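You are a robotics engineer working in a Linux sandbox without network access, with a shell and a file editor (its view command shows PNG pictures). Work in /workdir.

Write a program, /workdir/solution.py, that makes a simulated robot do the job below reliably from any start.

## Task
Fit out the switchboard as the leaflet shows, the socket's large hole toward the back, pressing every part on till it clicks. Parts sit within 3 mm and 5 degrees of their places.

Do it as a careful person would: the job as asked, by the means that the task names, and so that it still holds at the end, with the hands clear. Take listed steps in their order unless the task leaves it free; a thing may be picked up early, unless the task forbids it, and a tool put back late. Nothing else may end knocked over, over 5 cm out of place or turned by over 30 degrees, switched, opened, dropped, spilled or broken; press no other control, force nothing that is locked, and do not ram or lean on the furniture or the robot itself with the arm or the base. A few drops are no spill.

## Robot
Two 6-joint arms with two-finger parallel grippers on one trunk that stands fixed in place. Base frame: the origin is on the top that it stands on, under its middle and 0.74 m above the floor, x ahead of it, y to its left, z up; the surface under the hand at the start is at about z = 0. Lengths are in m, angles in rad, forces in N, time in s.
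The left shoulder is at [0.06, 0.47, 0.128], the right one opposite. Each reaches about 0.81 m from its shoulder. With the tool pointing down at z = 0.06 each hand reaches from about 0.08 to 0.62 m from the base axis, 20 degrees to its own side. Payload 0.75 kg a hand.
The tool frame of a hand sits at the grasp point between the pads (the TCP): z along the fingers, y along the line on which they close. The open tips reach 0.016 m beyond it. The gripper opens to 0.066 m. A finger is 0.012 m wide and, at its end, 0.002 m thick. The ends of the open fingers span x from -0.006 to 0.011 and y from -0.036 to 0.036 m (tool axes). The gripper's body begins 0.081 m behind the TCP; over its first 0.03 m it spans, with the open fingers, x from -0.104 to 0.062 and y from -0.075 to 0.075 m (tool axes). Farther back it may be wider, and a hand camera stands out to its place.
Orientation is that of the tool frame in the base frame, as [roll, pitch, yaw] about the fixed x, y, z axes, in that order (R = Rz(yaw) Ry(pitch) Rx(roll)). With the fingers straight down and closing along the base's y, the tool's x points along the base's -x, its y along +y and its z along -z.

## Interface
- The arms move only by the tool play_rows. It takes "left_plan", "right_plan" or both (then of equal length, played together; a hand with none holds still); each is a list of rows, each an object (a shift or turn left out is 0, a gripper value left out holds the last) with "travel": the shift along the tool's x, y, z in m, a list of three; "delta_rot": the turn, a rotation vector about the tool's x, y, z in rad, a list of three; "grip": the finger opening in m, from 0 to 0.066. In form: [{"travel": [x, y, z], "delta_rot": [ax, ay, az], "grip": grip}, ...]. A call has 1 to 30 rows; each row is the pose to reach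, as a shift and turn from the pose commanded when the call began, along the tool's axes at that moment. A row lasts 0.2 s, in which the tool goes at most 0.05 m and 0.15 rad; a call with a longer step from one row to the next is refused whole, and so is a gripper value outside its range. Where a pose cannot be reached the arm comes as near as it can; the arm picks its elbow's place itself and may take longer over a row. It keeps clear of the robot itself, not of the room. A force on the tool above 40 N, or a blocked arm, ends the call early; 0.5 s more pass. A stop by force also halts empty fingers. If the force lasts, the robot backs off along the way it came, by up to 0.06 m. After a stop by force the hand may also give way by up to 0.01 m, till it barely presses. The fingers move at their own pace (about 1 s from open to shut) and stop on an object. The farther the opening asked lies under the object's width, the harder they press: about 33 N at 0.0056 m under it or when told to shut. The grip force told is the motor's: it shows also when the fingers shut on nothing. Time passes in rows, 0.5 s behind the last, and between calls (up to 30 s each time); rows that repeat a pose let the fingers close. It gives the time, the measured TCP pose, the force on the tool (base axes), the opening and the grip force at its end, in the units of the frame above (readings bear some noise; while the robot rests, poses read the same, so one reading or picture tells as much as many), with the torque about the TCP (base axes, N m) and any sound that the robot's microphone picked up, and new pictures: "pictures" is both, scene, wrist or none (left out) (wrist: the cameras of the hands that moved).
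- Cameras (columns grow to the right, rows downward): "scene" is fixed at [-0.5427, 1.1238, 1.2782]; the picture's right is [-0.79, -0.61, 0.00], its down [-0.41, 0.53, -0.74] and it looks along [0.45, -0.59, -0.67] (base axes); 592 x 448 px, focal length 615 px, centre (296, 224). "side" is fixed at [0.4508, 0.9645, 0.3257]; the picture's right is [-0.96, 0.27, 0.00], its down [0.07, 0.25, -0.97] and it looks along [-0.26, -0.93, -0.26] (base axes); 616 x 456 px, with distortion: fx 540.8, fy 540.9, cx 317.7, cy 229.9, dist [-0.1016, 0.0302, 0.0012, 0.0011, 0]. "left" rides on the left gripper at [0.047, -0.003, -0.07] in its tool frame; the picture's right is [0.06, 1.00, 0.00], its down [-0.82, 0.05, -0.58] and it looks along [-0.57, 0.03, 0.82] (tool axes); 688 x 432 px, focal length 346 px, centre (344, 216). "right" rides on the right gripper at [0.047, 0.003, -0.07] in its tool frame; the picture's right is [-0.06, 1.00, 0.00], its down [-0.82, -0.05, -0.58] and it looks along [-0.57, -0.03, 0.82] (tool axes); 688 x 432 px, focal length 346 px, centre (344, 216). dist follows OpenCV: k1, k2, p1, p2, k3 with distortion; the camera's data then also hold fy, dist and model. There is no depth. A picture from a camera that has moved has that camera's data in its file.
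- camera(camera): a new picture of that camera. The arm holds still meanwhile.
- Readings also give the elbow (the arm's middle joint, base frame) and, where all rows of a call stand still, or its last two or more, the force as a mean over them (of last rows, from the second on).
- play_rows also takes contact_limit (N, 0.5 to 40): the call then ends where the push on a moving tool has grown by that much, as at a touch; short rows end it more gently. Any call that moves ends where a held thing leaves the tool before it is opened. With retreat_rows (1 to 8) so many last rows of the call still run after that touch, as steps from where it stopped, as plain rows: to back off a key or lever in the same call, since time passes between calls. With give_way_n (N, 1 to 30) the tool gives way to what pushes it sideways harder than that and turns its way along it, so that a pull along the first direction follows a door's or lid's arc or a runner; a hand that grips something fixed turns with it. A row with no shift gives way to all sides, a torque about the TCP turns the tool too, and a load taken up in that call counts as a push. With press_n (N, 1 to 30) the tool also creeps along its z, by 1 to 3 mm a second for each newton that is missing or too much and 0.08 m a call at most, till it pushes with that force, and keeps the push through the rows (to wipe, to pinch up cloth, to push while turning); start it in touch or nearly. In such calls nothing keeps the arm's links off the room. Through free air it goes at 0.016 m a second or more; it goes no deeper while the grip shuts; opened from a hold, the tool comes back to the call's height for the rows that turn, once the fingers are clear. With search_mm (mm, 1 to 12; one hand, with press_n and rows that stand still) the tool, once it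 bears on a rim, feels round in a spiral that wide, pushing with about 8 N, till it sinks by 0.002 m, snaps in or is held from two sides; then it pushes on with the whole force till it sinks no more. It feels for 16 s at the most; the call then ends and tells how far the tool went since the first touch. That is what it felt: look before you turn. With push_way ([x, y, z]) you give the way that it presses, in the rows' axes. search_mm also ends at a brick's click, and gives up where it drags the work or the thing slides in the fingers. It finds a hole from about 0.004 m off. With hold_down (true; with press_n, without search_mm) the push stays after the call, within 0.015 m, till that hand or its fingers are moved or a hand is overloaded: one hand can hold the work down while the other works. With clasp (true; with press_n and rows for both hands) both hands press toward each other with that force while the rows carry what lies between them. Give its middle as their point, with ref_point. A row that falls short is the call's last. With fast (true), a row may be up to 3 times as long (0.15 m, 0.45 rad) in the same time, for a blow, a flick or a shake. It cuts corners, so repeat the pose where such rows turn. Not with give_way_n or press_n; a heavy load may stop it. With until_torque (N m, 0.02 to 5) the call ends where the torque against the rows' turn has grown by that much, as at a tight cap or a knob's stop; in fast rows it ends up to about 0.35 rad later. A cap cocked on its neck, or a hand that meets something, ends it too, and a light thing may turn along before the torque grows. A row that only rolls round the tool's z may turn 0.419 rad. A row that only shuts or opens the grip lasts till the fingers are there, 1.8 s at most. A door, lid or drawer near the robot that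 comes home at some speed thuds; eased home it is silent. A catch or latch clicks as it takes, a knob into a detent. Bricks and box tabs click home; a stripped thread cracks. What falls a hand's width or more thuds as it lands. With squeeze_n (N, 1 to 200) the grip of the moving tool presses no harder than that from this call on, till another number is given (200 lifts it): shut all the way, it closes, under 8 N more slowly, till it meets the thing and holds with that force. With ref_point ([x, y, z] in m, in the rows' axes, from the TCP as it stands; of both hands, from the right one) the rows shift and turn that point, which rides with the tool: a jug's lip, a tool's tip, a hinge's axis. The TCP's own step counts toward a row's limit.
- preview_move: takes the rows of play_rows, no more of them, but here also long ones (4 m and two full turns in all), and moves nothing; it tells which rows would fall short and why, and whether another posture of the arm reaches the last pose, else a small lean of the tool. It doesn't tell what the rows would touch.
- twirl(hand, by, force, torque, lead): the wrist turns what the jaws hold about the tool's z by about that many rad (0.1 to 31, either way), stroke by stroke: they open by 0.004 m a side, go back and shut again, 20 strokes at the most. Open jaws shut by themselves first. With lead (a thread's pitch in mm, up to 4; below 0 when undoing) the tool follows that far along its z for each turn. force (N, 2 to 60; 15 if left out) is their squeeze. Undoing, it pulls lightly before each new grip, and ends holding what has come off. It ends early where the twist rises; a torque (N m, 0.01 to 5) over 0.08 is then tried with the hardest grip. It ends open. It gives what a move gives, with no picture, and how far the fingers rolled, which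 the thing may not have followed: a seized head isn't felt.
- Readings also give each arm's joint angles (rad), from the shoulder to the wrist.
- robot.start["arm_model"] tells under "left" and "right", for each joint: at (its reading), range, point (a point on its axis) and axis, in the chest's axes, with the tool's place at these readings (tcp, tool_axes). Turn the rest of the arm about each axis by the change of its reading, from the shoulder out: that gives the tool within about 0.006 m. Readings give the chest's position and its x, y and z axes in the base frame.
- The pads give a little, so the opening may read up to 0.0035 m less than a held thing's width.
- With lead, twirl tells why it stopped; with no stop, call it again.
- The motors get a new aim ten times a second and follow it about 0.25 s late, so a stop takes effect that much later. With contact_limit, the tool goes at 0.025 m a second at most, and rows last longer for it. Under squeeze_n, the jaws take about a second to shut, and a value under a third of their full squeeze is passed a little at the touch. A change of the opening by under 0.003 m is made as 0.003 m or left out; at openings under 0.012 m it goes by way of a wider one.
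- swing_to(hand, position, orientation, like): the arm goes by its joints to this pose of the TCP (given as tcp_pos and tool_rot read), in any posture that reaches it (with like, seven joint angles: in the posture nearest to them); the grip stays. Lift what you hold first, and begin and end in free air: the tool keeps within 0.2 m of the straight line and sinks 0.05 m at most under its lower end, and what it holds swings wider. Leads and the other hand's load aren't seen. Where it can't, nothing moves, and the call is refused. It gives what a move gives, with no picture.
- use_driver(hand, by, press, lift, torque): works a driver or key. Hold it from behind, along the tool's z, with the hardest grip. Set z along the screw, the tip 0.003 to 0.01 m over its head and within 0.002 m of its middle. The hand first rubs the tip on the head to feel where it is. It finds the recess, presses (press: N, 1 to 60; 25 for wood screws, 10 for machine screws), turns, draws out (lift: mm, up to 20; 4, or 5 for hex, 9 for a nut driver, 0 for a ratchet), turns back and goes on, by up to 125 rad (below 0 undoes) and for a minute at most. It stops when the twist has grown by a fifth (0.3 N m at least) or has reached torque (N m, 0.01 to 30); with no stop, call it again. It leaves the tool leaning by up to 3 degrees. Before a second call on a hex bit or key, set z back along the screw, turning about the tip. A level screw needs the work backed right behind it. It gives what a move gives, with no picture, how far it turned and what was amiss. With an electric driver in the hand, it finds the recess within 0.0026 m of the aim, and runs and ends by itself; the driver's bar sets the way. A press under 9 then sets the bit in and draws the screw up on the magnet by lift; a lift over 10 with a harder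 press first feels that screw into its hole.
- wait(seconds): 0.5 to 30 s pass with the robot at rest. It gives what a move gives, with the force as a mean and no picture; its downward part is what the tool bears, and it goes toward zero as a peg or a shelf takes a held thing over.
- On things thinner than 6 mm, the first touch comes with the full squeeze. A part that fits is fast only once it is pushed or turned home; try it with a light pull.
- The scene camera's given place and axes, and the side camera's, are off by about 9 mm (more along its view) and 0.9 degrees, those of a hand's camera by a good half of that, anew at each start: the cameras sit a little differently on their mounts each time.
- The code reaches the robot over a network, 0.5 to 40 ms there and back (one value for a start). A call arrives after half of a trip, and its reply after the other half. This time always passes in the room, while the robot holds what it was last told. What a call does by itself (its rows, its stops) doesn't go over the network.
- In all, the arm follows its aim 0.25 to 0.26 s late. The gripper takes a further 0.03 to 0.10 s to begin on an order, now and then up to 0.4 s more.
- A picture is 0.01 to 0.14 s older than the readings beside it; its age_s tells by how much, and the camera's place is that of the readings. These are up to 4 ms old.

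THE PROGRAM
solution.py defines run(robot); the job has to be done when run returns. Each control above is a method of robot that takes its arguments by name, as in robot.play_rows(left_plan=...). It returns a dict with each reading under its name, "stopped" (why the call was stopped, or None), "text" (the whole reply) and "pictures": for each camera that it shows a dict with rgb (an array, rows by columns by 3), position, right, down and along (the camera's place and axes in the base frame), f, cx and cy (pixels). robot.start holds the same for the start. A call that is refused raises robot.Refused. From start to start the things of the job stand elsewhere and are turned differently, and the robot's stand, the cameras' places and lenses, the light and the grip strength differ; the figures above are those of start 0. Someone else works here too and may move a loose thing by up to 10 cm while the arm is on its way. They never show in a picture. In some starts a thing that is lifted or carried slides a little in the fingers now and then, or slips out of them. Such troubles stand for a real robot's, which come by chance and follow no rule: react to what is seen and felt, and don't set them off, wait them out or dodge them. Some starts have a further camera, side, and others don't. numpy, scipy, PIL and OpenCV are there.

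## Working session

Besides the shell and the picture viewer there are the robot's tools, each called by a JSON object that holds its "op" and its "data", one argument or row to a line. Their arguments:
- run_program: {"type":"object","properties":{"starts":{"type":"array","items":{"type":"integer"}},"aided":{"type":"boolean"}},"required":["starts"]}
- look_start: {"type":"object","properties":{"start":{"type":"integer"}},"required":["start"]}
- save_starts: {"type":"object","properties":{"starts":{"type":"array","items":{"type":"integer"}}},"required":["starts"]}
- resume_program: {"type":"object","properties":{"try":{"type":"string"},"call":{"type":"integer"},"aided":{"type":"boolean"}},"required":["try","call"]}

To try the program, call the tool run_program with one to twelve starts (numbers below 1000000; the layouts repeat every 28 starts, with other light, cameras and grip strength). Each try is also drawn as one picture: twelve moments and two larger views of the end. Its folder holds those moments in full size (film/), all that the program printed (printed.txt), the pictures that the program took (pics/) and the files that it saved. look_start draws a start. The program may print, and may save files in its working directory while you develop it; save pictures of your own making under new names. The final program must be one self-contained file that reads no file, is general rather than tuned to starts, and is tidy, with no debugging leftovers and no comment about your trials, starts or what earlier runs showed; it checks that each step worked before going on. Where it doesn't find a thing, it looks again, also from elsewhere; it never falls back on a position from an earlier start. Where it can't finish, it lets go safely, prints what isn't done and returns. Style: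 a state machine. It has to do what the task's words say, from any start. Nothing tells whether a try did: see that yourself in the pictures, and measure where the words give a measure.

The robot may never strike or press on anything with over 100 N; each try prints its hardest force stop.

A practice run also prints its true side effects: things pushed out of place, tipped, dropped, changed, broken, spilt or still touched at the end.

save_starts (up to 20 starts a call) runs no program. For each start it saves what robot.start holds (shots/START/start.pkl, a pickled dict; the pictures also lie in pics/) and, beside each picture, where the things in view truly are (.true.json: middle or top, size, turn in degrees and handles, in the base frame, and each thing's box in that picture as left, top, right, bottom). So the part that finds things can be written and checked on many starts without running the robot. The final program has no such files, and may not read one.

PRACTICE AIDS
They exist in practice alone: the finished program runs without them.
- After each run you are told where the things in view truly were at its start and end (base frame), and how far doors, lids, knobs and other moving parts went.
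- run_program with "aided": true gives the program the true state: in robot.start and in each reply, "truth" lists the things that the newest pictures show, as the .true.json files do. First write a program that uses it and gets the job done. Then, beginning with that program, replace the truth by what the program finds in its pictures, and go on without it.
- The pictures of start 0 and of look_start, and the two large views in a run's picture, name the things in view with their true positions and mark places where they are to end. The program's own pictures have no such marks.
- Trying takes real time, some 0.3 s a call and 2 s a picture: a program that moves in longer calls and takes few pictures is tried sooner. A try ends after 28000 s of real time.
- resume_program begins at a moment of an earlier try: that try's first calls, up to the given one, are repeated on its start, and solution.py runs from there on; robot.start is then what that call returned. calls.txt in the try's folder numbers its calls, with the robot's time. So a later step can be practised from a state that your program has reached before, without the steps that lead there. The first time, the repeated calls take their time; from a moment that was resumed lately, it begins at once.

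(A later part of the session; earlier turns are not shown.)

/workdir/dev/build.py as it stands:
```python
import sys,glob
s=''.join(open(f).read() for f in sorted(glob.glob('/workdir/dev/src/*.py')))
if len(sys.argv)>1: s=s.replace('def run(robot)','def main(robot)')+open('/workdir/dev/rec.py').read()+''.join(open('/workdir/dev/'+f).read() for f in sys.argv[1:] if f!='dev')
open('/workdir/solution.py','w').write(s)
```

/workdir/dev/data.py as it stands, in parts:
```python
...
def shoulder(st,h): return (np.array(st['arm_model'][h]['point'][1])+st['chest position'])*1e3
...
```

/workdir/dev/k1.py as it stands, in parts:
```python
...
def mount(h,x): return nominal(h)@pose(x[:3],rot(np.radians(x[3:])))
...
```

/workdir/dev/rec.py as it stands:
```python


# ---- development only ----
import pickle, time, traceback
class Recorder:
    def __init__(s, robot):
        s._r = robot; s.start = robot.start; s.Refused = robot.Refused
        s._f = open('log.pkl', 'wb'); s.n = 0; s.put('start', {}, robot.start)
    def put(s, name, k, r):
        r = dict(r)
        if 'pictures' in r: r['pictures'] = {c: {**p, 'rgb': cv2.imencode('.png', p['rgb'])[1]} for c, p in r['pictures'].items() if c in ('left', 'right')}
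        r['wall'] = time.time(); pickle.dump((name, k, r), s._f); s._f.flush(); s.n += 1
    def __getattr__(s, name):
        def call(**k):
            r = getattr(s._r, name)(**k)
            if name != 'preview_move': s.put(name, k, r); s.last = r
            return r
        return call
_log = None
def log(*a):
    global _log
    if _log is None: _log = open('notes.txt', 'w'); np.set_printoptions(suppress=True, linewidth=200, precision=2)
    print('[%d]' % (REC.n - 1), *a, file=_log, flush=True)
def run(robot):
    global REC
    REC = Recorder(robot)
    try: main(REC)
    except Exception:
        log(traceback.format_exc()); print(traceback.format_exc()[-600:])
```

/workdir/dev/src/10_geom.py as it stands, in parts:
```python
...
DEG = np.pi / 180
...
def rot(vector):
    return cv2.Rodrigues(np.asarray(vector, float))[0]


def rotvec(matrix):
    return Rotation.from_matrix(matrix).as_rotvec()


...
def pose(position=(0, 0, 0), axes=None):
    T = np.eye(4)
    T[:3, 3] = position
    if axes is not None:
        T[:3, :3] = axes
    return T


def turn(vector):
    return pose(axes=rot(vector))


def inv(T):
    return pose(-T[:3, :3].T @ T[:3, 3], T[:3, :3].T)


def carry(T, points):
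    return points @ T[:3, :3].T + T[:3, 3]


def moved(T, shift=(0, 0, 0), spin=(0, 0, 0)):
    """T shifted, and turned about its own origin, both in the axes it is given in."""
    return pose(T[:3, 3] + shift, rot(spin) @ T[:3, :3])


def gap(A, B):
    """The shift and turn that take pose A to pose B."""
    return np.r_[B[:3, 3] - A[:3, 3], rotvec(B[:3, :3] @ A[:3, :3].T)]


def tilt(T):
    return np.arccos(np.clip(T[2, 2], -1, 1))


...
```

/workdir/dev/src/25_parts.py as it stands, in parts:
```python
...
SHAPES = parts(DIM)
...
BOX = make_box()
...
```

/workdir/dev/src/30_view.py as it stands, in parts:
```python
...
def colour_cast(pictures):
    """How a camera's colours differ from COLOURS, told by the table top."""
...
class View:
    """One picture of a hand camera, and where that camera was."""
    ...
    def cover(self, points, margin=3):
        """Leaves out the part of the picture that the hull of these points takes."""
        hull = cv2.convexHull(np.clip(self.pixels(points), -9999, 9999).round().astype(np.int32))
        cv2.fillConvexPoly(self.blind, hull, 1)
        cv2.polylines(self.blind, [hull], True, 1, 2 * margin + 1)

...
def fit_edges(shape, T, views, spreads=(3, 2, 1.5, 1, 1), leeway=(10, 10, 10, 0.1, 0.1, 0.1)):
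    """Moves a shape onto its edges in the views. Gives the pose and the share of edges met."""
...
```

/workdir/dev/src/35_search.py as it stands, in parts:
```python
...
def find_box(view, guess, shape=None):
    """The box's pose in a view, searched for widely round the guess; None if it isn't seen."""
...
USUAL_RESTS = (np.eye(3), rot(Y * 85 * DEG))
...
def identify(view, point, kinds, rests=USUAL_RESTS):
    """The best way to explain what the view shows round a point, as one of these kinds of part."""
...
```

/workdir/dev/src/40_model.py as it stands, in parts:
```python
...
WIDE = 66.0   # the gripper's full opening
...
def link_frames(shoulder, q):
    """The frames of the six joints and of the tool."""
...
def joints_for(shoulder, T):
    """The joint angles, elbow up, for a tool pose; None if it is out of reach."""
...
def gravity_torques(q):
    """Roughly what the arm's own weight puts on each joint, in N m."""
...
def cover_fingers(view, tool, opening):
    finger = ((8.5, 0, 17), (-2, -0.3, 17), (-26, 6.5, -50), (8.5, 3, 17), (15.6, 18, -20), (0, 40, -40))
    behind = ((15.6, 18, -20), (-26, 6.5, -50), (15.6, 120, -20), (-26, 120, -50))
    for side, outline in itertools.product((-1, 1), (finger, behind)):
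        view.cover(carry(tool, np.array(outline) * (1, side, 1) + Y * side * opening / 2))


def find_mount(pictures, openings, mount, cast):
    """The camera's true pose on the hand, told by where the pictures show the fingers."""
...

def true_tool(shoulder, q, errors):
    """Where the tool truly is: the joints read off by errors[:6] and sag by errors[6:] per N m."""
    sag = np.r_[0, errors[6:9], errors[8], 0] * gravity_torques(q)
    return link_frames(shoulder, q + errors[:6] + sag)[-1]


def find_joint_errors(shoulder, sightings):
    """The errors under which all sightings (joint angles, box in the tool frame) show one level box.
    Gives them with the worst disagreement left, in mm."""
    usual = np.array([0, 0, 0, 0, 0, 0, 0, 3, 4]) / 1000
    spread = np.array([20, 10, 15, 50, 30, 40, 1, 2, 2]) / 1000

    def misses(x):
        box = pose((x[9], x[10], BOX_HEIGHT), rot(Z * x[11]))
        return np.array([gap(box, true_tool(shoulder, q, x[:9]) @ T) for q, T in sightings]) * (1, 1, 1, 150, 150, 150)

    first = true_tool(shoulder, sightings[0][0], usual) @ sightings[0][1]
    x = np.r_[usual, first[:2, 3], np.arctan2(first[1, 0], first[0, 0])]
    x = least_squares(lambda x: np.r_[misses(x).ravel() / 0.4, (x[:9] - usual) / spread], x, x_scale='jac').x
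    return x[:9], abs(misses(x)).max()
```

```bash
cd /workdir/dev
python3 - <<'E'
s=open('src/40_model.py').read()
s=s.replace('''def true_tool(shoulder, q, errors):
    """Where the tool truly is: the joints read off by errors[:6] and sag by errors[6:] per N m."""
    sag = np.r_[0, errors[6:9], errors[8], 0] * gravity_torques(q)
    return link_frames(shoulder, q + errors[:6] + sag)[-1]
''','''USUAL_ERRORS = np.array([0, 0, 0, 0, 0, 0, 0.3, 2.5, 4]) / 1000


def misreading(q, errors):
    """How far the joints truly are from their readings: errors[:6], and a sag of errors[6:] per N m."""
    return errors[:6] + np.r_[0, errors[6:9], errors[8], 0] * gravity_torques(q)


def true_tool(shoulder, q, errors):
    return link_frames(shoulder, q + misreading(q, errors))[-1]
''')
s=s.replace("    usual = np.array([0, 0, 0, 0, 0, 0, 0, 3, 4]) / 1000\n","").replace("usual","USUAL_ERRORS")
open('src/40_model.py','w').write(s)
E
cat > src/50_arm.py <<'E'
# ---------------------------------------------------------------- one arm

class Trouble(Exception):
    """A step did not work out."""


def down(yaw, pitch=0.0):
    """Tool axes with the fingers down; a pitch turns the hand camera toward straight down."""
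    return rot(Z * yaw) @ rot(Y * (np.pi + pitch))


def joint_lag(q):
    """How far a command has to lead each joint to hold it, and how much more to move it."""
    torque = gravity_torques(q)
    return (-np.array([0, 2.9, 3.2, 5, 5, 0]) * torque / 1000,
            np.array([2.5, 3.5 + 1.75 * abs(torque[1]), 8.5, 4, 5, 3.5]) / 1000)


class Arm:
    """Moves one arm to true poses in spite of its misreading, sagging and sticking joints."""

    def __init__(self, robot, name):
        start = robot.start
        self.robot, self.name = robot, name
        self.shoulder = (np.array(start['arm_model'][name]['point'][1]) + start['chest position']) * 1000
        self.side = np.sign(self.shoulder[1])
        self.errors = USUAL_ERRORS
        self.note(start)
        self.aim = self.q
        picture = start['pictures'][name]
        axes = Rotation.from_matrix(np.array([picture[key] for key in ('right', 'down', 'along')]).T).as_matrix()
        self.mount = inv(self.as_read(self.q)) @ pose(np.array(picture['position']) * 1000, axes)
        self.cast = colour_cast([picture])

    def note(self, reply):
        axes = Rotation.from_euler('xyz', reply[self.name + '_tool_rot']).as_matrix()
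        self.q = joints_for(self.shoulder, pose(np.array(reply[self.name + '_tcp_pos']) * 1000, axes))
        self.opening = reply[self.name + '_opening'] * 1000
        self.reply = reply

    def as_read(self, q):
        return link_frames(self.shoulder, q)[-1]

    @property
    def tool(self):
        return true_tool(self.shoulder, self.q, self.errors)

    def joints(self, T):
        """The joint readings at which the tool truly is at T; None if that posture is not a good one."""
        q = joints_for(self.shoulder, T)
        if q is None:
            return None
        q = q - misreading(q, self.errors)
        return q if self.allowed(q) else None

    def allowed(self, q):
        """Within the joints' ranges, and with the elbow not swung far out beside the robot."""
        overhang = -300 * np.sin(q[1]) * np.sin(q[0]) * self.side + 46 * abs(np.cos(q[0]))
        return overhang < 128 and q[2] > 0.3 and abs(q[3]) < 1.9 and 0.3 < q[4] < 2.16 and abs(q[5]) < 2.98

    def route(self, start, end):
        """Joint angles for rows from start to end, the tool's height changing evenly."""
        first, last = self.as_read(start), self.as_read(end)
        swing = abs(end - start)
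        count = int(max(swing @ (600, 600, 500, 200, 200, 0) / 50, np.linalg.norm(gap(first, last)[:3]) / 35,
                        (swing[[0, 3, 4, 5]].sum() + abs((end - start)[1:3].sum())) / 0.13)) + 1
        steps = []
        for share in np.arange(1, count + 1) / count:
            q = start + (end - start) * share
            T = self.as_read(q)
            T[2, 3] = first[2, 3] + (last[2, 3] - first[2, 3]) * share
            level = joints_for(self.shoulder, T)
            steps.append(q if level is None or level[2] < 0.3 else level)
        return steps

    def rows(self, aims, grip=None):
        base = inv(self.as_read(self.aim))
        rows = []
        for aim in aims:
            step = base @ self.as_read(aim)
            rows.append({'travel': (step[:3, 3] / 1000).tolist(), 'delta_rot': rotvec(step[:3, :3]).tolist()})
            if grip is not None:
                rows[-1]['grip'] = grip / 1000
        return rows

    def play(self, aims, grip=None, **options):
        """Commands these joint angles, one a row. Tells whether all rows ran."""
        for first in range(0, len(aims), 30):
            batch = aims[first:first + 30]
            self.note(self.robot.play_rows(**{self.name + '_plan': self.rows(batch, grip)}, **options))
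            if self.reply['stopped']:
                self.aim = self.q
                return False
            hold, slip = joint_lag(self.q)
            self.aim = self.q + hold + np.clip(batch[-1] - self.q - hold, -slip - 0.004, slip + 0.004)
        return True

    def aims_through(self, targets):
        """Commands that bring the joints to each of these angles in turn."""
        aims, q, aim = [], self.q, self.aim
        for target in targets:
            hold, slip = joint_lag(target)
            lead = np.where(abs(target - q) < 0.0012, aim - target, hold + np.sign(target - q) * slip)
            aims += self.route(aim, target + lead)
            q, aim = target, target + lead
        return aims

    def go(self, *poses, grip=None, within=None, tries=4, **options):
        """Moves the tool through the poses, then corrects it till it is within so many mm of the last."""
        targets = [self.joints(T) for T in poses]
        if any(target is None for target in targets):
            raise Trouble(f'the {self.name} arm does not reach there')
        for _ in range(tries):
            aims, before = self.aims_through(targets), targets[-2] if len(targets) > 1 else self.q
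            if not self.play(aims + aims[-1:], grip, **options):
                return False
            hold, slip = joint_lag(self.q)
            self.aim = np.where(abs(self.q - before) > 0.03, self.q + hold + np.sign(self.q - before) * slip, self.aim)
            miss = gap(self.tool, poses[-1])
            if np.linalg.norm(miss[:3]) < (within or 12) and np.linalg.norm(miss[3:]) < 0.05:
                break
            targets = targets[-1:]
        return np.linalg.norm(miss[:3]) < 12

    def grip(self, opening, **options):
        self.play([self.aim] * 2, opening, **options)

    def picture(self):
        self.note(self.robot.camera(camera=self.name))
        return self.reply['pictures'][self.name]

    def view(self, picture=None):
        picture = picture or self.picture()
        view = View(picture, self.tool @ self.mount, self.cast)
        cover_fingers(view, self.tool, self.opening)
        return view

    def looking_at(self, point, distance, yaw, pitch):
        """The tool pose whose camera has a point at that distance, clear of the fingers."""
        axes = down(yaw, pitch)
        return pose(point - axes @ (self.mount[:3, 3] + distance * (rot(-Y * 18 * DEG) @ Z)), axes)

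    def bearing(self, point):
        return np.arctan2(point[1] - self.shoulder[1], point[0] - self.shoulder[0])


E
cat > x2.py <<'E'
def extra(a): return {k:v for k,v in a.reply.items() if not k.startswith(('left_','right_','chest')) and k not in('text','pictures','truth','t') and v}
def calibrate(a):
    s=a.side;P=[]
    for x,y in((300,380),(260,250)):
        a.go(pose((x,s*y,240),down(-s*20*DEG,15*DEG)),grip=WIDE);P.append(a.picture())
    a.cast=colour_cast(P);a.mount,met=find_mount(P,[a.opening],a.mount,a.cast)
    box=pose((270,-20,38),rot(-Z*np.pi/2));S=[]
    for d,yaw,pitch in((330,-60,18),(330,0,15),(200,-90,5),(200,-135,15),(200,0,5),(200,45,15),(220,-45,35)):
        a.go(a.looking_at(box[:3,3],d,s*yaw*DEG,pitch*DEG));v=a.view();T,m=find_box(v,box)
        if T is not None:
            S.append((a.q,inv(a.tool)@T));a.errors,w=find_joint_errors(a.shoulder,S);box=a.tool@S[-1][1]
            box=pose(np.r_[box[:2,3],38],rot(Z*np.arctan2(box[1,0],box[0,0])))
        log(a.name,'box',m,box[:3,3],a.errors*1e3,w)
    return box
def park(a): a.go(pose(np.r_[a.tool[:2,3],200],a.tool[:3,:3]),pose((300,a.side*380,220),down(0)))
def main(robot):
    L,R=Arm(robot,'left'),Arm(robot,'right');park(R);a=L;box=calibrate(a)
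    pickle.dump((a.errors,a.mount,a.cast,box),open('cal.pkl','wb'))
    for kind,k,sg,mode in(('neon',2.5,1,dict(press_n=15)),('switch',2.5,-1,dict(press_n=20,search_mm=3)),('socket',5,-1,dict(press_n=20,search_mm=3))):
        t=[t for t in robot.start['truth']+robot.last['truth'] if NAMES.get(t['name'])==kind and t['tilt']==0 and t['centre'][1]>0.1][0];c=np.array(t['centre'])*1e3;S=SHAPES[kind]
        a.go(pose(np.r_[a.tool[:2,3],110],a.tool[:3,:3]),pose(c+Z*65,down(-np.pi/2,5*DEG)),grip=WIDE)
        v=a.view();s=identify(v,c,[kind],USUAL_RESTS[:1]);T,met=fit_edges(S,s.T,[v],(5,4,3,2,1.5,1,1),(10,10,10,.2,.2,.2));log(kind,T[:3,3],tilt(T)/DEG,met)
        G=min((T@turn(Z*f)@pose((2,0,18.8),rot(Y*np.pi)) for f in(0,np.pi)),key=lambda G:np.linalg.norm(gap(G,a.tool)[3:]));
        G=pose(T[:3,3]+Z*18.8,G[:3,:3])@pose((-2,0,0))
        a.go(moved(G,Z*18),within=1.5);log('pre',gap(moved(G,Z*18),a.tool)*U)
        a.go(G,within=1);log('at',gap(G,a.tool)*U)
        a.grip(0);log('grip',a.opening,a.reply['left_gripper_force'],extra(a));H=inv(a.tool)@T
        a.go(moved(G,Z*70));v=a.view();T2,met=fit_edges(S,a.tool@H,[v],(5,4,3,2,1.5,1,1));log('hand',gap(H,inv(a.tool)@T2)*U,met,a.opening);H=inv(a.tool)@T2
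        def seat(box):
            P=box@pose((sg*(k-3)*22.5,sg*37.9,0))
            return min((P@turn(Z*f) for f in(0,np.pi)),key=lambda P:np.linalg.norm(gap(P@inv(H),a.tool)[3:]))
        a.go(moved(seat(box),Z*60)@inv(H),moved(seat(box),Z*35)@inv(H))
        for h in(24,17):
            v=a.view();T2,met=fit_edges(S,a.tool@H,[v]);dH=gap(H,inv(a.tool)@T2)*U;H=inv(a.tool)@T2;v.cover(carry(T2,S.corners))
            B,m=fit_edges(BOX,box,[v],(6,4,3,2,1.5,1,1));log('box',gap(box,B)*U,m,'H',dH,met,'off',gap(seat(B),T2)*U);box=B
            a.go(moved(seat(box),Z*h)@inv(H),within=.6,tries=5);log('h',h,gap(seat(box),a.tool@H)*U)
        v=a.view();T2,met=fit_edges(S,a.tool@H,[v]);v.cover(carry(T2,S.corners));B,m=fit_edges(BOX,box,[v]);log('seen',gap(seat(B),T2)*U,m,met)
        for i in range(2):
            a.play([a.aim]*15,**mode);log(mode,gap(seat(box),a.tool@H)*U,a.reply['left_wrist_force'],a.reply['t'],extra(a))
            v=a.view();T2,met=fit_edges(S,a.tool@H,[v],(5,4,3,2,1.5,1,1));v.cover(carry(T2,S.corners));B,m=fit_edges(BOX,box,[v],(6,4,3,2,1.5,1,1));log('seen',gap(seat(B),T2)*U,m,met,'slid',gap(H,inv(a.tool)@T2)*U,'box',gap(box,B)*U)
            if gap(seat(B),T2)[2]<1: break
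            mode=dict(press_n=25,search_mm=3)
        a.grip(56);a.go(moved(a.tool,Z*50));a.view();log([(t['centre'],t['yaw'],t['tilt']) for t in a.reply['truth'] if NAMES.get(t['name'])==kind])
    print(a.reply['t'])
U=np.array([1,1,1,57.3,57.3,57.3])
NAMES={'red main switch':'main','white switch module':'switch','green bell push':'bell','orange neon indicator':'neon','black fuse base':'base','grey fan regulator':'regulator','three pin socket module':'socket','black regulator knob':'knob','china fuse carrier':'carrier','gold cover frame':'frame'}
E
python3 build.py x2.py; python3 - <<'E'
from data import *
st=pickle.load(open('../shots/0/start.pkl','rb'))
class R:start=st
for h in('left','right'):
    a=Arm(R,h);s=a.side;q=a.q
    for d,yaw,pitch in((330,-60,18),(330,0,15),(200,-90,5),(200,-135,15),(200,0,5),(200,45,15),(220,-45,35)):
        T=a.looking_at(np.array([293,7,38]),d,s*yaw*DEG,pitch*DEG);q2=a.joints(T);P=[a.as_read(x) for x in [q]+a.route(q,q2)];q=q2
        print(T[:3,3],q2,len(P),np.max([[np.linalg.norm(gap(x,y)[:3]),np.linalg.norm(gap(x,y)[3:])] for x,y in zip(P,P[1:])],0))
E
```

```text
Traceback (most recent call last):
  File "<stdin>", line 7, in <module>
  File "/workdir/dev/src/50_arm.py", line 63, in route
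    first, last = self.as_read(start), self.as_read(end)
                                       ~~~~~~~~~~~~^^^^^
  File "/workdir/dev/src/50_arm.py", line 42, in as_read
    return link_frames(self.shoulder, q)[-1]
           ~~~~~~~~~~~^^^^^^^^^^^^^^^^^^
  File "/workdir/dev/src/40_model.py", line 16, in link_frames
    for (axis, link), angle in zip(LINKS, q):
                               ~~~^^^^^^^^^^
TypeError: 'NoneType' object is not iterable
```

```bash
cd /workdir/dev; python3 - <<'E'
from data import *
st=pickle.load(open('../shots/0/start.pkl','rb'))
class R:start=st
a=Arm(R,'left')
for c in((293,7,38),(293,-93,38),(243,7,38)):
  print(c)
  for d in(170,200,240,300):
    print(d,' | '.join('p%d '%p+''.join('#' if a.joints(a.looking_at(np.array(c),d,y*DEG,p*DEG)) is not None else '.' for y in range(-180,181,30)) for p in(-10,0,10,20,35)))
E
```

```text
(293, 7, 38)
170 p-10 ##########.## | p0 ##########.## | p10 ##########.## | p20 ##....####.## | p35 ##.....######
200 p-10 #########...# | p0 ##########.## | p10 ##########.## | p20 ##.....###.## | p35 ##.....######
240 p-10 .#######..... | p0 ##########..# | p10 ###...####.## | p20 ##.....###.## | p35 ##.....###.##
300 p-10 ..#####...... | p0 ..#####...... | p10 ........##.#. | p20 #.......##.## | p35 #.......##.##
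(293, -93, 38)
170 p-10 ...###....... | p0 ............. | p10 .........#... | p20 ........####. | p35 #.......#####
200 p-10 ...###....... | p0 ............. | p10 ............. | p20 ........####. | p35 #.......#####
240 p-10 ...###....... | p0 ............. | p10 ............. | p20 .........###. | p35 ........####.
300 p-10 ...##........ | p0 ............. | p10 ............. | p20 ............. | p35 ........####.
(243, 7, 38)
170 p-10 ##########.## | p0 ##########.## | p10 ############# | p20 ###..######## | p35 ##....#######
200 p-10 #########..## | p0 ##########.## | p10 ############# | p20 ###...####### | p35 ##.....######
240 p-10 ########....# | p0 ##########.## | p10 ############# | p20 ##....####### | p35 ##.....######
300 p-10 .######...... | p0 .#######..... | p10 ##....####.## | p20 #......###### | p35 #......######
```

```bash
cd /workdir/dev; python3 - <<'E'
s=open('x2.py').read()
s=s.replace("((330,-60,18),(330,0,15),(200,-90,5),(200,-135,15),(200,0,5),(200,45,15),(220,-45,35))","((260,0,10),(260,60,20),(180,-90,0),(200,-150,10),(200,0,0),(220,30,35))")
open('x2.py','w').write(s)
E
python3 build.py x2.py; python3 - <<'E'
from data import *
st=pickle.load(open('../shots/0/start.pkl','rb'))
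class R:start=st
for h in('left',):
    a=Arm(R,h);s=a.side;q=a.q
    for d,yaw,pitch in((260,0,10),(260,60,20),(180,-90,0),(200,-150,10),(200,0,0),(220,30,35)):
        T=a.looking_at(np.array([293,7,38]),d,s*yaw*DEG,pitch*DEG);q2=a.joints(T);P=[a.as_read(x) for x in [q]+a.route(q,q2)];q=q2
        print(T[:3,3],q2,len(P),np.max([[np.linalg.norm(gap(x,y)[:3]),np.linalg.norm(gap(x,y)[3:])] for x,y in zip(P,P[1:])],0))
E
```

```text
[291.15   9.99 218.61] [1.05 0.8  0.35 0.17 2.07 1.12] 19 [7.93 0.01]
[305.18  34.07 216.19] [0.93 0.39 1.1  0.32 1.5  1.98] 18 [2.96 0.07]
[295.99  15.47 139.46] [ 1.09  0.57  1.02  0.    1.54 -0.48] 25 [3.34 0.11]
[288.87   1.16 159.2 ] [ 1.18  0.63  0.86 -0.17  1.67 -1.45] 13 [2.12 0.09]
[278.35   9.99 158.48] [ 1.13  0.55  0.98 -0.    1.59  1.13] 24 [0.62 0.11]
[346.03  41.07 164.22] [0.77 0.68 0.87 0.6  1.74 1.35] 12 [8.28 0.08]
```

{"op": "run_program", "data": {
  "starts": [0,7],
  "aided": true
}}

```text
start 0: the program ran to its end; ended at 11 s after 3 calls; force stops 0; side effects: none; picture: runs/007_start0/film.png
truly, at the start (base frame, m): switchboard box middle [0.293, 0.007, 0.019], turned -90.0 degrees; red main switch middle [0.253, 0.331, 0.02], turned -90.0 degrees; black fuse base middle [0.253, -0.239, 0.019], turned -90.0 degrees; orange neon indicator middle [0.253, 0.203, 0.02], turned -90.0 degrees; white switch module middle [0.253, -0.137, 0.02], turned -90.0 degrees; grey fan regulator middle [0.253, -0.302, 0.024], turned -90.0 degrees; three pin socket module middle [0.253, 0.267, 0.019], turned -90.0 degrees; white switch module middle [0.237, 0.373, 0.017], turned -96.0 degrees; white switch module middle [0.348, 0.155, 0.02], turned -90.0 degrees; white switch module middle [0.401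, -0.154, 0.013], turned -9.0 degrees; green bell push middle [0.253, -0.188, 0.021], turned -90.0 degrees; china fuse carrier middle [0.351, 0.249, 0.014], turned 9.0 degrees; black regulator knob middle [0.167, -0.383, 0.008], turned 27.0 degrees; gold cover frame middle [0.373, 0.411, 0.009], turned -114.0 degrees; gold cover frame middle [0.38, -0.354, 0.009], turned -94.0 degrees; switchboard leaflet middle [0.534, 0.043, 0.133], turned -89.0 degrees
truly, at the end (base frame, m): switchboard box middle [0.293, 0.007, 0.019], turned -90.0 degrees; red main switch middle [0.253, 0.331, 0.02], turned -90.0 degrees; black fuse base middle [0.253, -0.239, 0.019], turned -90.0 degrees; orange neon indicator middle [0.253, 0.203, 0.02], turned -90.0 degrees; white switch module middle [0.253, -0.137, 0.02], turned -90.0 degrees; grey fan regulator middle [0.253, -0.302, 0.024], turned -90.0 degrees; three pin socket module middle [0.253, 0.267, 0.019], turned -90.0 degrees; white switch module middle [0.237, 0.373, 0.017], turned -96.0 degrees; white switch module middle [0.348, 0.155, 0.02], turned -90.0 degrees; white switch module middle [0.401, -0.154, 0.013], turned -9.0 degrees; green bell push middle [0.253, -0.188, 0.021], turned -90.0 degrees; china fuse carrier middle [0.351, 0.249, 0.014], turned 9.0 degrees; black regulator knob middle [0.167, -0.383, 0.008], turned 27.0 degrees; gold cover frame middle [0.373, 0.411, 0.009], turned -114.0 degrees; gold cover frame middle [0.38, -0.354, 0.009], turned -94.0 degrees; right module board middle [0.303, -0.253, 0.003], turned -90.0 degrees
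               ~~~~~~~~~^^^
  File "solution.py", line 813, in calibrate
    a.go(pose((x,s*y,240),down(-s*20*DEG,15*DEG)),grip=WIDE);P.append(a.picture())
                                                                      ~~~~~~~~~^^
  File "solution.py", line 762, in picture
    self.note(self.robot.camera(camera=self.name))
    ~~~~~~~~~^^^^^^^^^^^^^^^^^^^^^^^^^^^^^^^^^^^^^
  File "solution.py", line 669, in note
    axes = Rotation.from_euler('xyz', reply[self.name + '_tool_rot']).as_matrix()
                                      ~~~~~^^^^^^^^^^^^^^^^^^^^^^^^^
KeyError: 'left_tool_rot'

start 7: the program ran to its end; ended at 9 s after 3 calls; force stops 0; side effects: none; picture: runs/007_start7/film.png
truly, at the start (base frame, m): switchboard box middle [0.293, 0.007, 0.019], turned -90.0 degrees; red main switch middle [0.225, 0.398, 0.017], turned -64.0 degrees; black fuse base middle [0.253, -0.239, 0.019], turned -90.0 degrees; orange neon indicator middle [0.253, 0.203, 0.02], turned -90.0 degrees; white switch module middle [0.253, -0.137, 0.02], turned -90.0 degrees; grey fan regulator middle [0.134, -0.286, 0.018], turned -68.0 degrees; three pin socket module middle [0.253, 0.267, 0.019], turned -90.0 degrees; white switch module middle [0.279, 0.406, 0.016], turned 115.0 degrees; white switch module middle [0.348, 0.155, 0.02], turned -90.0 degrees; white switch module middle [0.402, -0.142, 0.012], turned -1.0 degrees; green bell push middle [0.394, -0.226, 0.016], turned 12.0 degrees; china fuse carrier middle [0.253, 0.153, 0.017], turned -90.0 degrees; black regulator knob middle [0.128, -0.357, 0.008], turned 113.0 degrees; gold cover frame middle [0.35, 0.297, 0.011], turned -90.0 degrees; gold cover frame middle [0.357, -0.36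, 0.011], turned -150.0 degrees; right module board middle [0.303, -0.253, 0.003], turned -90.0 degrees
truly, at the end (base frame, m): switchboard box middle [0.293, 0.007, 0.019], turned -90.0 degrees; red main switch middle [0.225, 0.398, 0.017], turned -64.0 degrees; black fuse base middle [0.253, -0.239, 0.019], turned -90.0 degrees; orange neon indicator middle [0.253, 0.203, 0.02], turned -90.0 degrees; white switch module middle [0.253, -0.137, 0.02], turned -90.0 degrees; grey fan regulator middle [0.134, -0.286, 0.018], turned -68.0 degrees; three pin socket module middle [0.253, 0.267, 0.019], turned -90.0 degrees; white switch module middle [0.279, 0.406, 0.016], turned 115.0 degrees; white switch module middle [0.348, 0.155, 0.02], turned -90.0 degrees; white switch module middle [0.402, -0.142, 0.012], turned -1.0 degrees; green bell push middle [0.394, -0.226, 0.016], turned 12.0 degrees; china fuse carrier middle [0.253, 0.153, 0.017], turned -90.0 degrees; black regulator knob middle [0.128, -0.357, 0.008], turned 113.0 degrees; gold cover frame middle [0.35, 0.297, 0.011], turned -90.0 degrees; gold cover frame middle [0.357, -0.36, 0.011], turned -150.0 degrees; right module board middle [0.303, -0.253, 0.003], turned -90.0 degrees
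               ~~~~~~~~~^^^
  File "solution.py", line 813, in calibrate
    a.go(pose((x,s*y,240),down(-s*20*DEG,15*DEG)),grip=WIDE);P.append(a.picture())
                                                                      ~~~~~~~~~^^
  File "solution.py", line 762, in picture
    self.note(self.robot.camera(camera=self.name))
    ~~~~~~~~~^^^^^^^^^^^^^^^^^^^^^^^^^^^^^^^^^^^^^
  File "solution.py", line 669, in note
    axes = Rotation.from_euler('xyz', reply[self.name + '_tool_rot']).as_matrix()
                                      ~~~~~^^^^^^^^^^^^^^^^^^^^^^^^^
KeyError: 'left_tool_rot'
```

```bash
cd /workdir/dev; python3 - <<'E'
s=open('src/50_arm.py').read()
s=s.replace("""        self.note(self.robot.camera(camera=self.name))
        return self.reply['pictures'][self.name]
""","""        return self.robot.camera(camera=self.name)['pictures'][self.name]
""")
open('src/50_arm.py','w').write(s)
s=open('x2.py').read()
s=s.replace("for t in a.reply['truth']","for t in robot.last['truth']")
open('x2.py','w').write(s)
E
python3 build.py x2.py
```

```text
(no output)
```

{"op": "run_program", "data": {
  "starts": [0],
  "aided": true
}}

```text
start 0: the program ran to its end; ended at 13 s after 5 calls; force stops 0; side effects: none; picture: runs/008_start0/film.png
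truly, at the start (base frame, m): switchboard box middle [0.293, 0.007, 0.019], turned -90.0 degrees; red main switch middle [0.253, 0.331, 0.02], turned -90.0 degrees; black fuse base middle [0.253, -0.239, 0.019], turned -90.0 degrees; orange neon indicator middle [0.253, 0.203, 0.02], turned -90.0 degrees; white switch module middle [0.253, -0.137, 0.02], turned -90.0 degrees; grey fan regulator middle [0.253, -0.302, 0.024], turned -90.0 degrees; three pin socket module middle [0.253, 0.267, 0.019], turned -90.0 degrees; white switch module middle [0.237, 0.373, 0.017], turned -96.0 degrees; white switch module middle [0.348, 0.155, 0.02], turned -90.0 degrees; white switch module middle [0.401, -0.154, 0.013], turned -9.0 degrees; green bell push middle [0.253, -0.188, 0.021], turned -90.0 degrees; china fuse carrier middle [0.351, 0.249, 0.014], turned 9.0 degrees; black regulator knob middle [0.167, -0.383, 0.008], turned 27.0 degrees; gold cover frame middle [0.373, 0.411, 0.009], turned -114.0 degrees; gold cover frame middle [0.38, -0.354, 0.009], turned -94.0 degrees; switchboard leaflet middle [0.534, 0.043, 0.133], turned -89.0 degrees
truly, at the end (base frame, m): switchboard box middle [0.293, 0.007, 0.019], turned -90.0 degrees; red main switch middle [0.253, 0.331, 0.02], turned -90.0 degrees; black fuse base middle [0.253, -0.239, 0.019], turned -90.0 degrees; orange neon indicator middle [0.253, 0.203, 0.02], turned -90.0 degrees; white switch module middle [0.253, -0.137, 0.02], turned -90.0 degrees; grey fan regulator middle [0.253, -0.302, 0.024], turned -90.0 degrees; three pin socket module middle [0.253, 0.267, 0.019], turned -90.0 degrees; white switch module middle [0.237, 0.373, 0.017], turned -96.0 degrees; white switch module middle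 [0.348, 0.155, 0.02], turned -90.0 degrees; white switch module middle [0.401, -0.154, 0.013], turned -9.0 degrees; green bell push middle [0.253, -0.188, 0.021], turned -90.0 degrees; china fuse carrier middle [0.351, 0.249, 0.014], turned 9.0 degrees; black regulator knob middle [0.167, -0.383, 0.008], turned 27.0 degrees; gold cover frame middle [0.373, 0.411, 0.009], turned -114.0 degrees; gold cover frame middle [0.38, -0.354, 0.009], turned -94.0 degrees; left module board middle [0.303, 0.267, 0.003], turned -90.0 degrees
solution.py", line 805, in run
    try: main(REC)
         ~~~~^^^^^
  File "solution.py", line 824, in main
    L,R=Arm(robot,'left'),Arm(robot,'right');park(R);a=L;box=calibrate(a)
                                                             ~~~~~~~~~^^^
  File "solution.py", line 816, in calibrate
    a.go(a.looking_at(box[:3,3],d,s*yaw*DEG,pitch*DEG));v=a.view();T,m=find_box(v,box)
    ~~~~^^^^^^^^^^^^^^^^^^^^^^^^^^^^^^^^^^^^^^^^^^^^^^^
  File "solution.py", line 745, in go
    raise Trouble(f'the {self.name} arm does not reach there')
<run_path>.Trouble: the left arm does not reach there
```

```bash
cd /workdir; cat runs/008_start0/notes.txt
```

```text
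[5] Traceback (most recent call last):
  File "solution.py", line 805, in run
    try: main(REC)
         ~~~~^^^^^
  File "solution.py", line 824, in main
    L,R=Arm(robot,'left'),Arm(robot,'right');park(R);a=L;box=calibrate(a)
                                                             ~~~~~~~~~^^^
  File "solution.py", line 816, in calibrate
    a.go(a.looking_at(box[:3,3],d,s*yaw*DEG,pitch*DEG));v=a.view();T,m=find_box(v,box)
    ~~~~^^^^^^^^^^^^^^^^^^^^^^^^^^^^^^^^^^^^^^^^^^^^^^^
  File "solution.py", line 745, in go
    raise Trouble(f'the {self.name} arm does not reach there')
<run_path>.Trouble: the left arm does not reach there
```

```bash
cd /workdir/dev; python3 - <<'E'
s=open('src/50_arm.py').read()
s=s.replace("""    def bearing(""","""    def viewpoint(self, point, distance, yaw, pitch, clear=lambda T: True):
        \"\"\"The nearest such pose that the arm can take.\"\"\"
        changes = itertools.product(range(-180, 180, 15), range(-40, 41, 5))
        for more_yaw, more_pitch in sorted(changes, key=lambda c: np.hypot(c[0] / 3, c[1])):
            T = self.looking_at(point, distance, yaw + more_yaw * DEG, pitch + more_pitch * DEG)
            if self.joints(T) is not None and clear(T):
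                return T
        raise Trouble(f'the {self.name} camera cannot be brought there')

    def bearing(""")
open('src/50_arm.py','w').write(s)
s=open('x2.py').read()
s=s.replace("a.looking_at(","a.viewpoint(")
open('x2.py','w').write(s)
E
python3 build.py x2.py
```

```text
(no output)
```

{"op": "run_program", "data": {
  "starts": [0],
  "aided": true
}}

```text
start 0: the program ran to its end; ended at 59 s after 27 calls; force stops 0; side effects: sb neon is still touched; picture: runs/009_start0/film.png
truly, at the start (base frame, m): switchboard box middle [0.293, 0.007, 0.019], turned -90.0 degrees; red main switch middle [0.253, 0.331, 0.02], turned -90.0 degrees; black fuse base middle [0.253, -0.239, 0.019], turned -90.0 degrees; orange neon indicator middle [0.253, 0.203, 0.02], turned -90.0 degrees; white switch module middle [0.253, -0.137, 0.02], turned -90.0 degrees; grey fan regulator middle [0.253, -0.302, 0.024], turned -90.0 degrees; three pin socket module middle [0.253, 0.267, 0.019], turned -90.0 degrees; white switch module middle [0.237, 0.373, 0.017], turned -96.0 degrees; white switch module middle [0.348, 0.155, 0.02], turned -90.0 degrees; white switch module middle [0.401, -0.154, 0.013], turned -9.0 degrees; green bell push middle [0.253, -0.188, 0.021], turned -90.0 degrees; china fuse carrier middle [0.351, 0.249, 0.014], turned 9.0 degrees; black regulator knob middle [0.167, -0.383, 0.008], turned 27.0 degrees; gold cover frame middle [0.373, 0.411, 0.009], turned -114.0 degrees; gold cover frame middle [0.38, -0.354, 0.009], turned -94.0 degrees; switchboard leaflet middle [0.534, 0.043, 0.133], turned -89.0 degrees
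truly, at the end (base frame, m): switchboard box middle [0.293, 0.007, 0.019], turned -90.0 degrees; red main switch middle [0.253, 0.331, 0.02], turned -90.0 degrees; black fuse base middle [0.253, -0.239, 0.019], turned -90.0 degrees; orange neon indicator middle [0.257, 0.201, 0.094], turned -90.0 degrees; white switch module middle [0.253, -0.137, 0.02], turned -90.0 degrees; grey fan regulator middle [0.253, -0.302, 0.024], turned -90.0 degrees; three pin socket module middle [0.253, 0.267, 0.019], turned -90.0 degrees; white switch module middle [0.237, 0.373, 0.017], turned -96.0 degrees; white switch module middle [0.348, 0.155, 0.02], turned -90.0 degrees; white switch module middle [0.401, -0.154, 0.013], turned -9.0 degrees; green bell push middle [0.253, -0.188, 0.021], turned -90.0 degrees; china fuse carrier middle [0.351, 0.249, 0.014], turned 9.0 degrees; black regulator knob middle [0.167, -0.383, 0.008], turned 27.0 degrees; gold cover frame middle [0.373, 0.411, 0.009], turned -114.0 degrees; gold cover frame middle [0.38, -0.354, 0.009], turned -94.0 degrees; left module board middle [0.303, 0.267, 0.003], turned -90.0 degrees
Traceback (most recent call last):
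  File "solution.py", line 814, in run
    try: main(REC)
         ~~~~^^^^^
  File "solution.py", line 848, in main
    a.go(moved(seat(box),Z*60)@inv(H),moved(seat(box),Z*35)@inv(H))
    ~~~~^^^^^^^^^^^^^^^^^^^^^^^^^^^^^^^^^^^^^^^^^^^^^^^^^^^^^^^^^^^
  File "solution.py", line 745, in go
    raise Trouble(f'the {self.name} arm does not reach there')
<run_path>.Trouble: the left arm does not reach there
```

```bash
cd /workdir; cat runs/009_start0/notes.txt
```

```text
[7] left box 0.8889132738113403 [284.67  -3.64  38.  ] [ -0.    -9.48 -12.08  85.31 -11.69  -2.36  -0.4    1.9    3.99] 0.03508803112109008
[9] left box 0.9291232228279114 [285.68  -0.95  38.  ] [ -0.   -10.81  13.22  74.72 -35.98  51.04  -2.4    4.78   4.71] 0.9733291120855179
[11] left box 0.907556414604187 [285.36  -0.49  38.  ] [ -0.    -6.32   0.85  78.01 -23.15  18.17  -2.05   5.68   4.7 ] 1.5289165177837276
[13] left box 0.9109994769096375 [285.53  -1.23  38.  ] [ -0.    -4.31  -5.52  79.08 -20.34  10.24  -1.85   6.22   5.2 ] 2.062933702979876
[15] left box 0.9254951477050781 [285.08  -0.91  38.  ] [ -0.    -4.78  -5.57  78.28 -20.66  10.83  -1.76   6.34   4.93] 2.197072808409331
[17] left box 0.9282430410385132 [286.3   -2.15  38.  ] [ -0.    -6.51 -11.6   75.87 -19.38  19.3   -1.09   6.88   6.1 ] 2.6293952693288816
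[20] neon [249.57 198.66  19.02] 8.612748084915255 0.7143259644508362
[21] pre [ 0.14 -0.95  0.32  0.07  0.06 -0.16]
[24] at [-0.35 -0.28  0.74 -0.2  -0.04 -0.1 ]
[25] grip 43.9 33.2 {"left joints allow a turn about the tool's z of": [2.269, -3.84]}
[27] hand [  1.79   0.84   1.37  -2.42 -14.04  -1.07] 0.4977734088897705 43.9
[27] Traceback (most recent call last):
  File "solution.py", line 814, in run
    try: main(REC)
         ~~~~^^^^^
  File "solution.py", line 848, in main
    a.go(moved(seat(box),Z*60)@inv(H),moved(seat(box),Z*35)@inv(H))
    ~~~~^^^^^^^^^^^^^^^^^^^^^^^^^^^^^^^^^^^^^^^^^^^^^^^^^^^^^^^^^^^
  File "solution.py", line 745, in go
    raise Trouble(f'the {self.name} arm does not reach there')
<run_path>.Trouble: the left arm does not reach there
```

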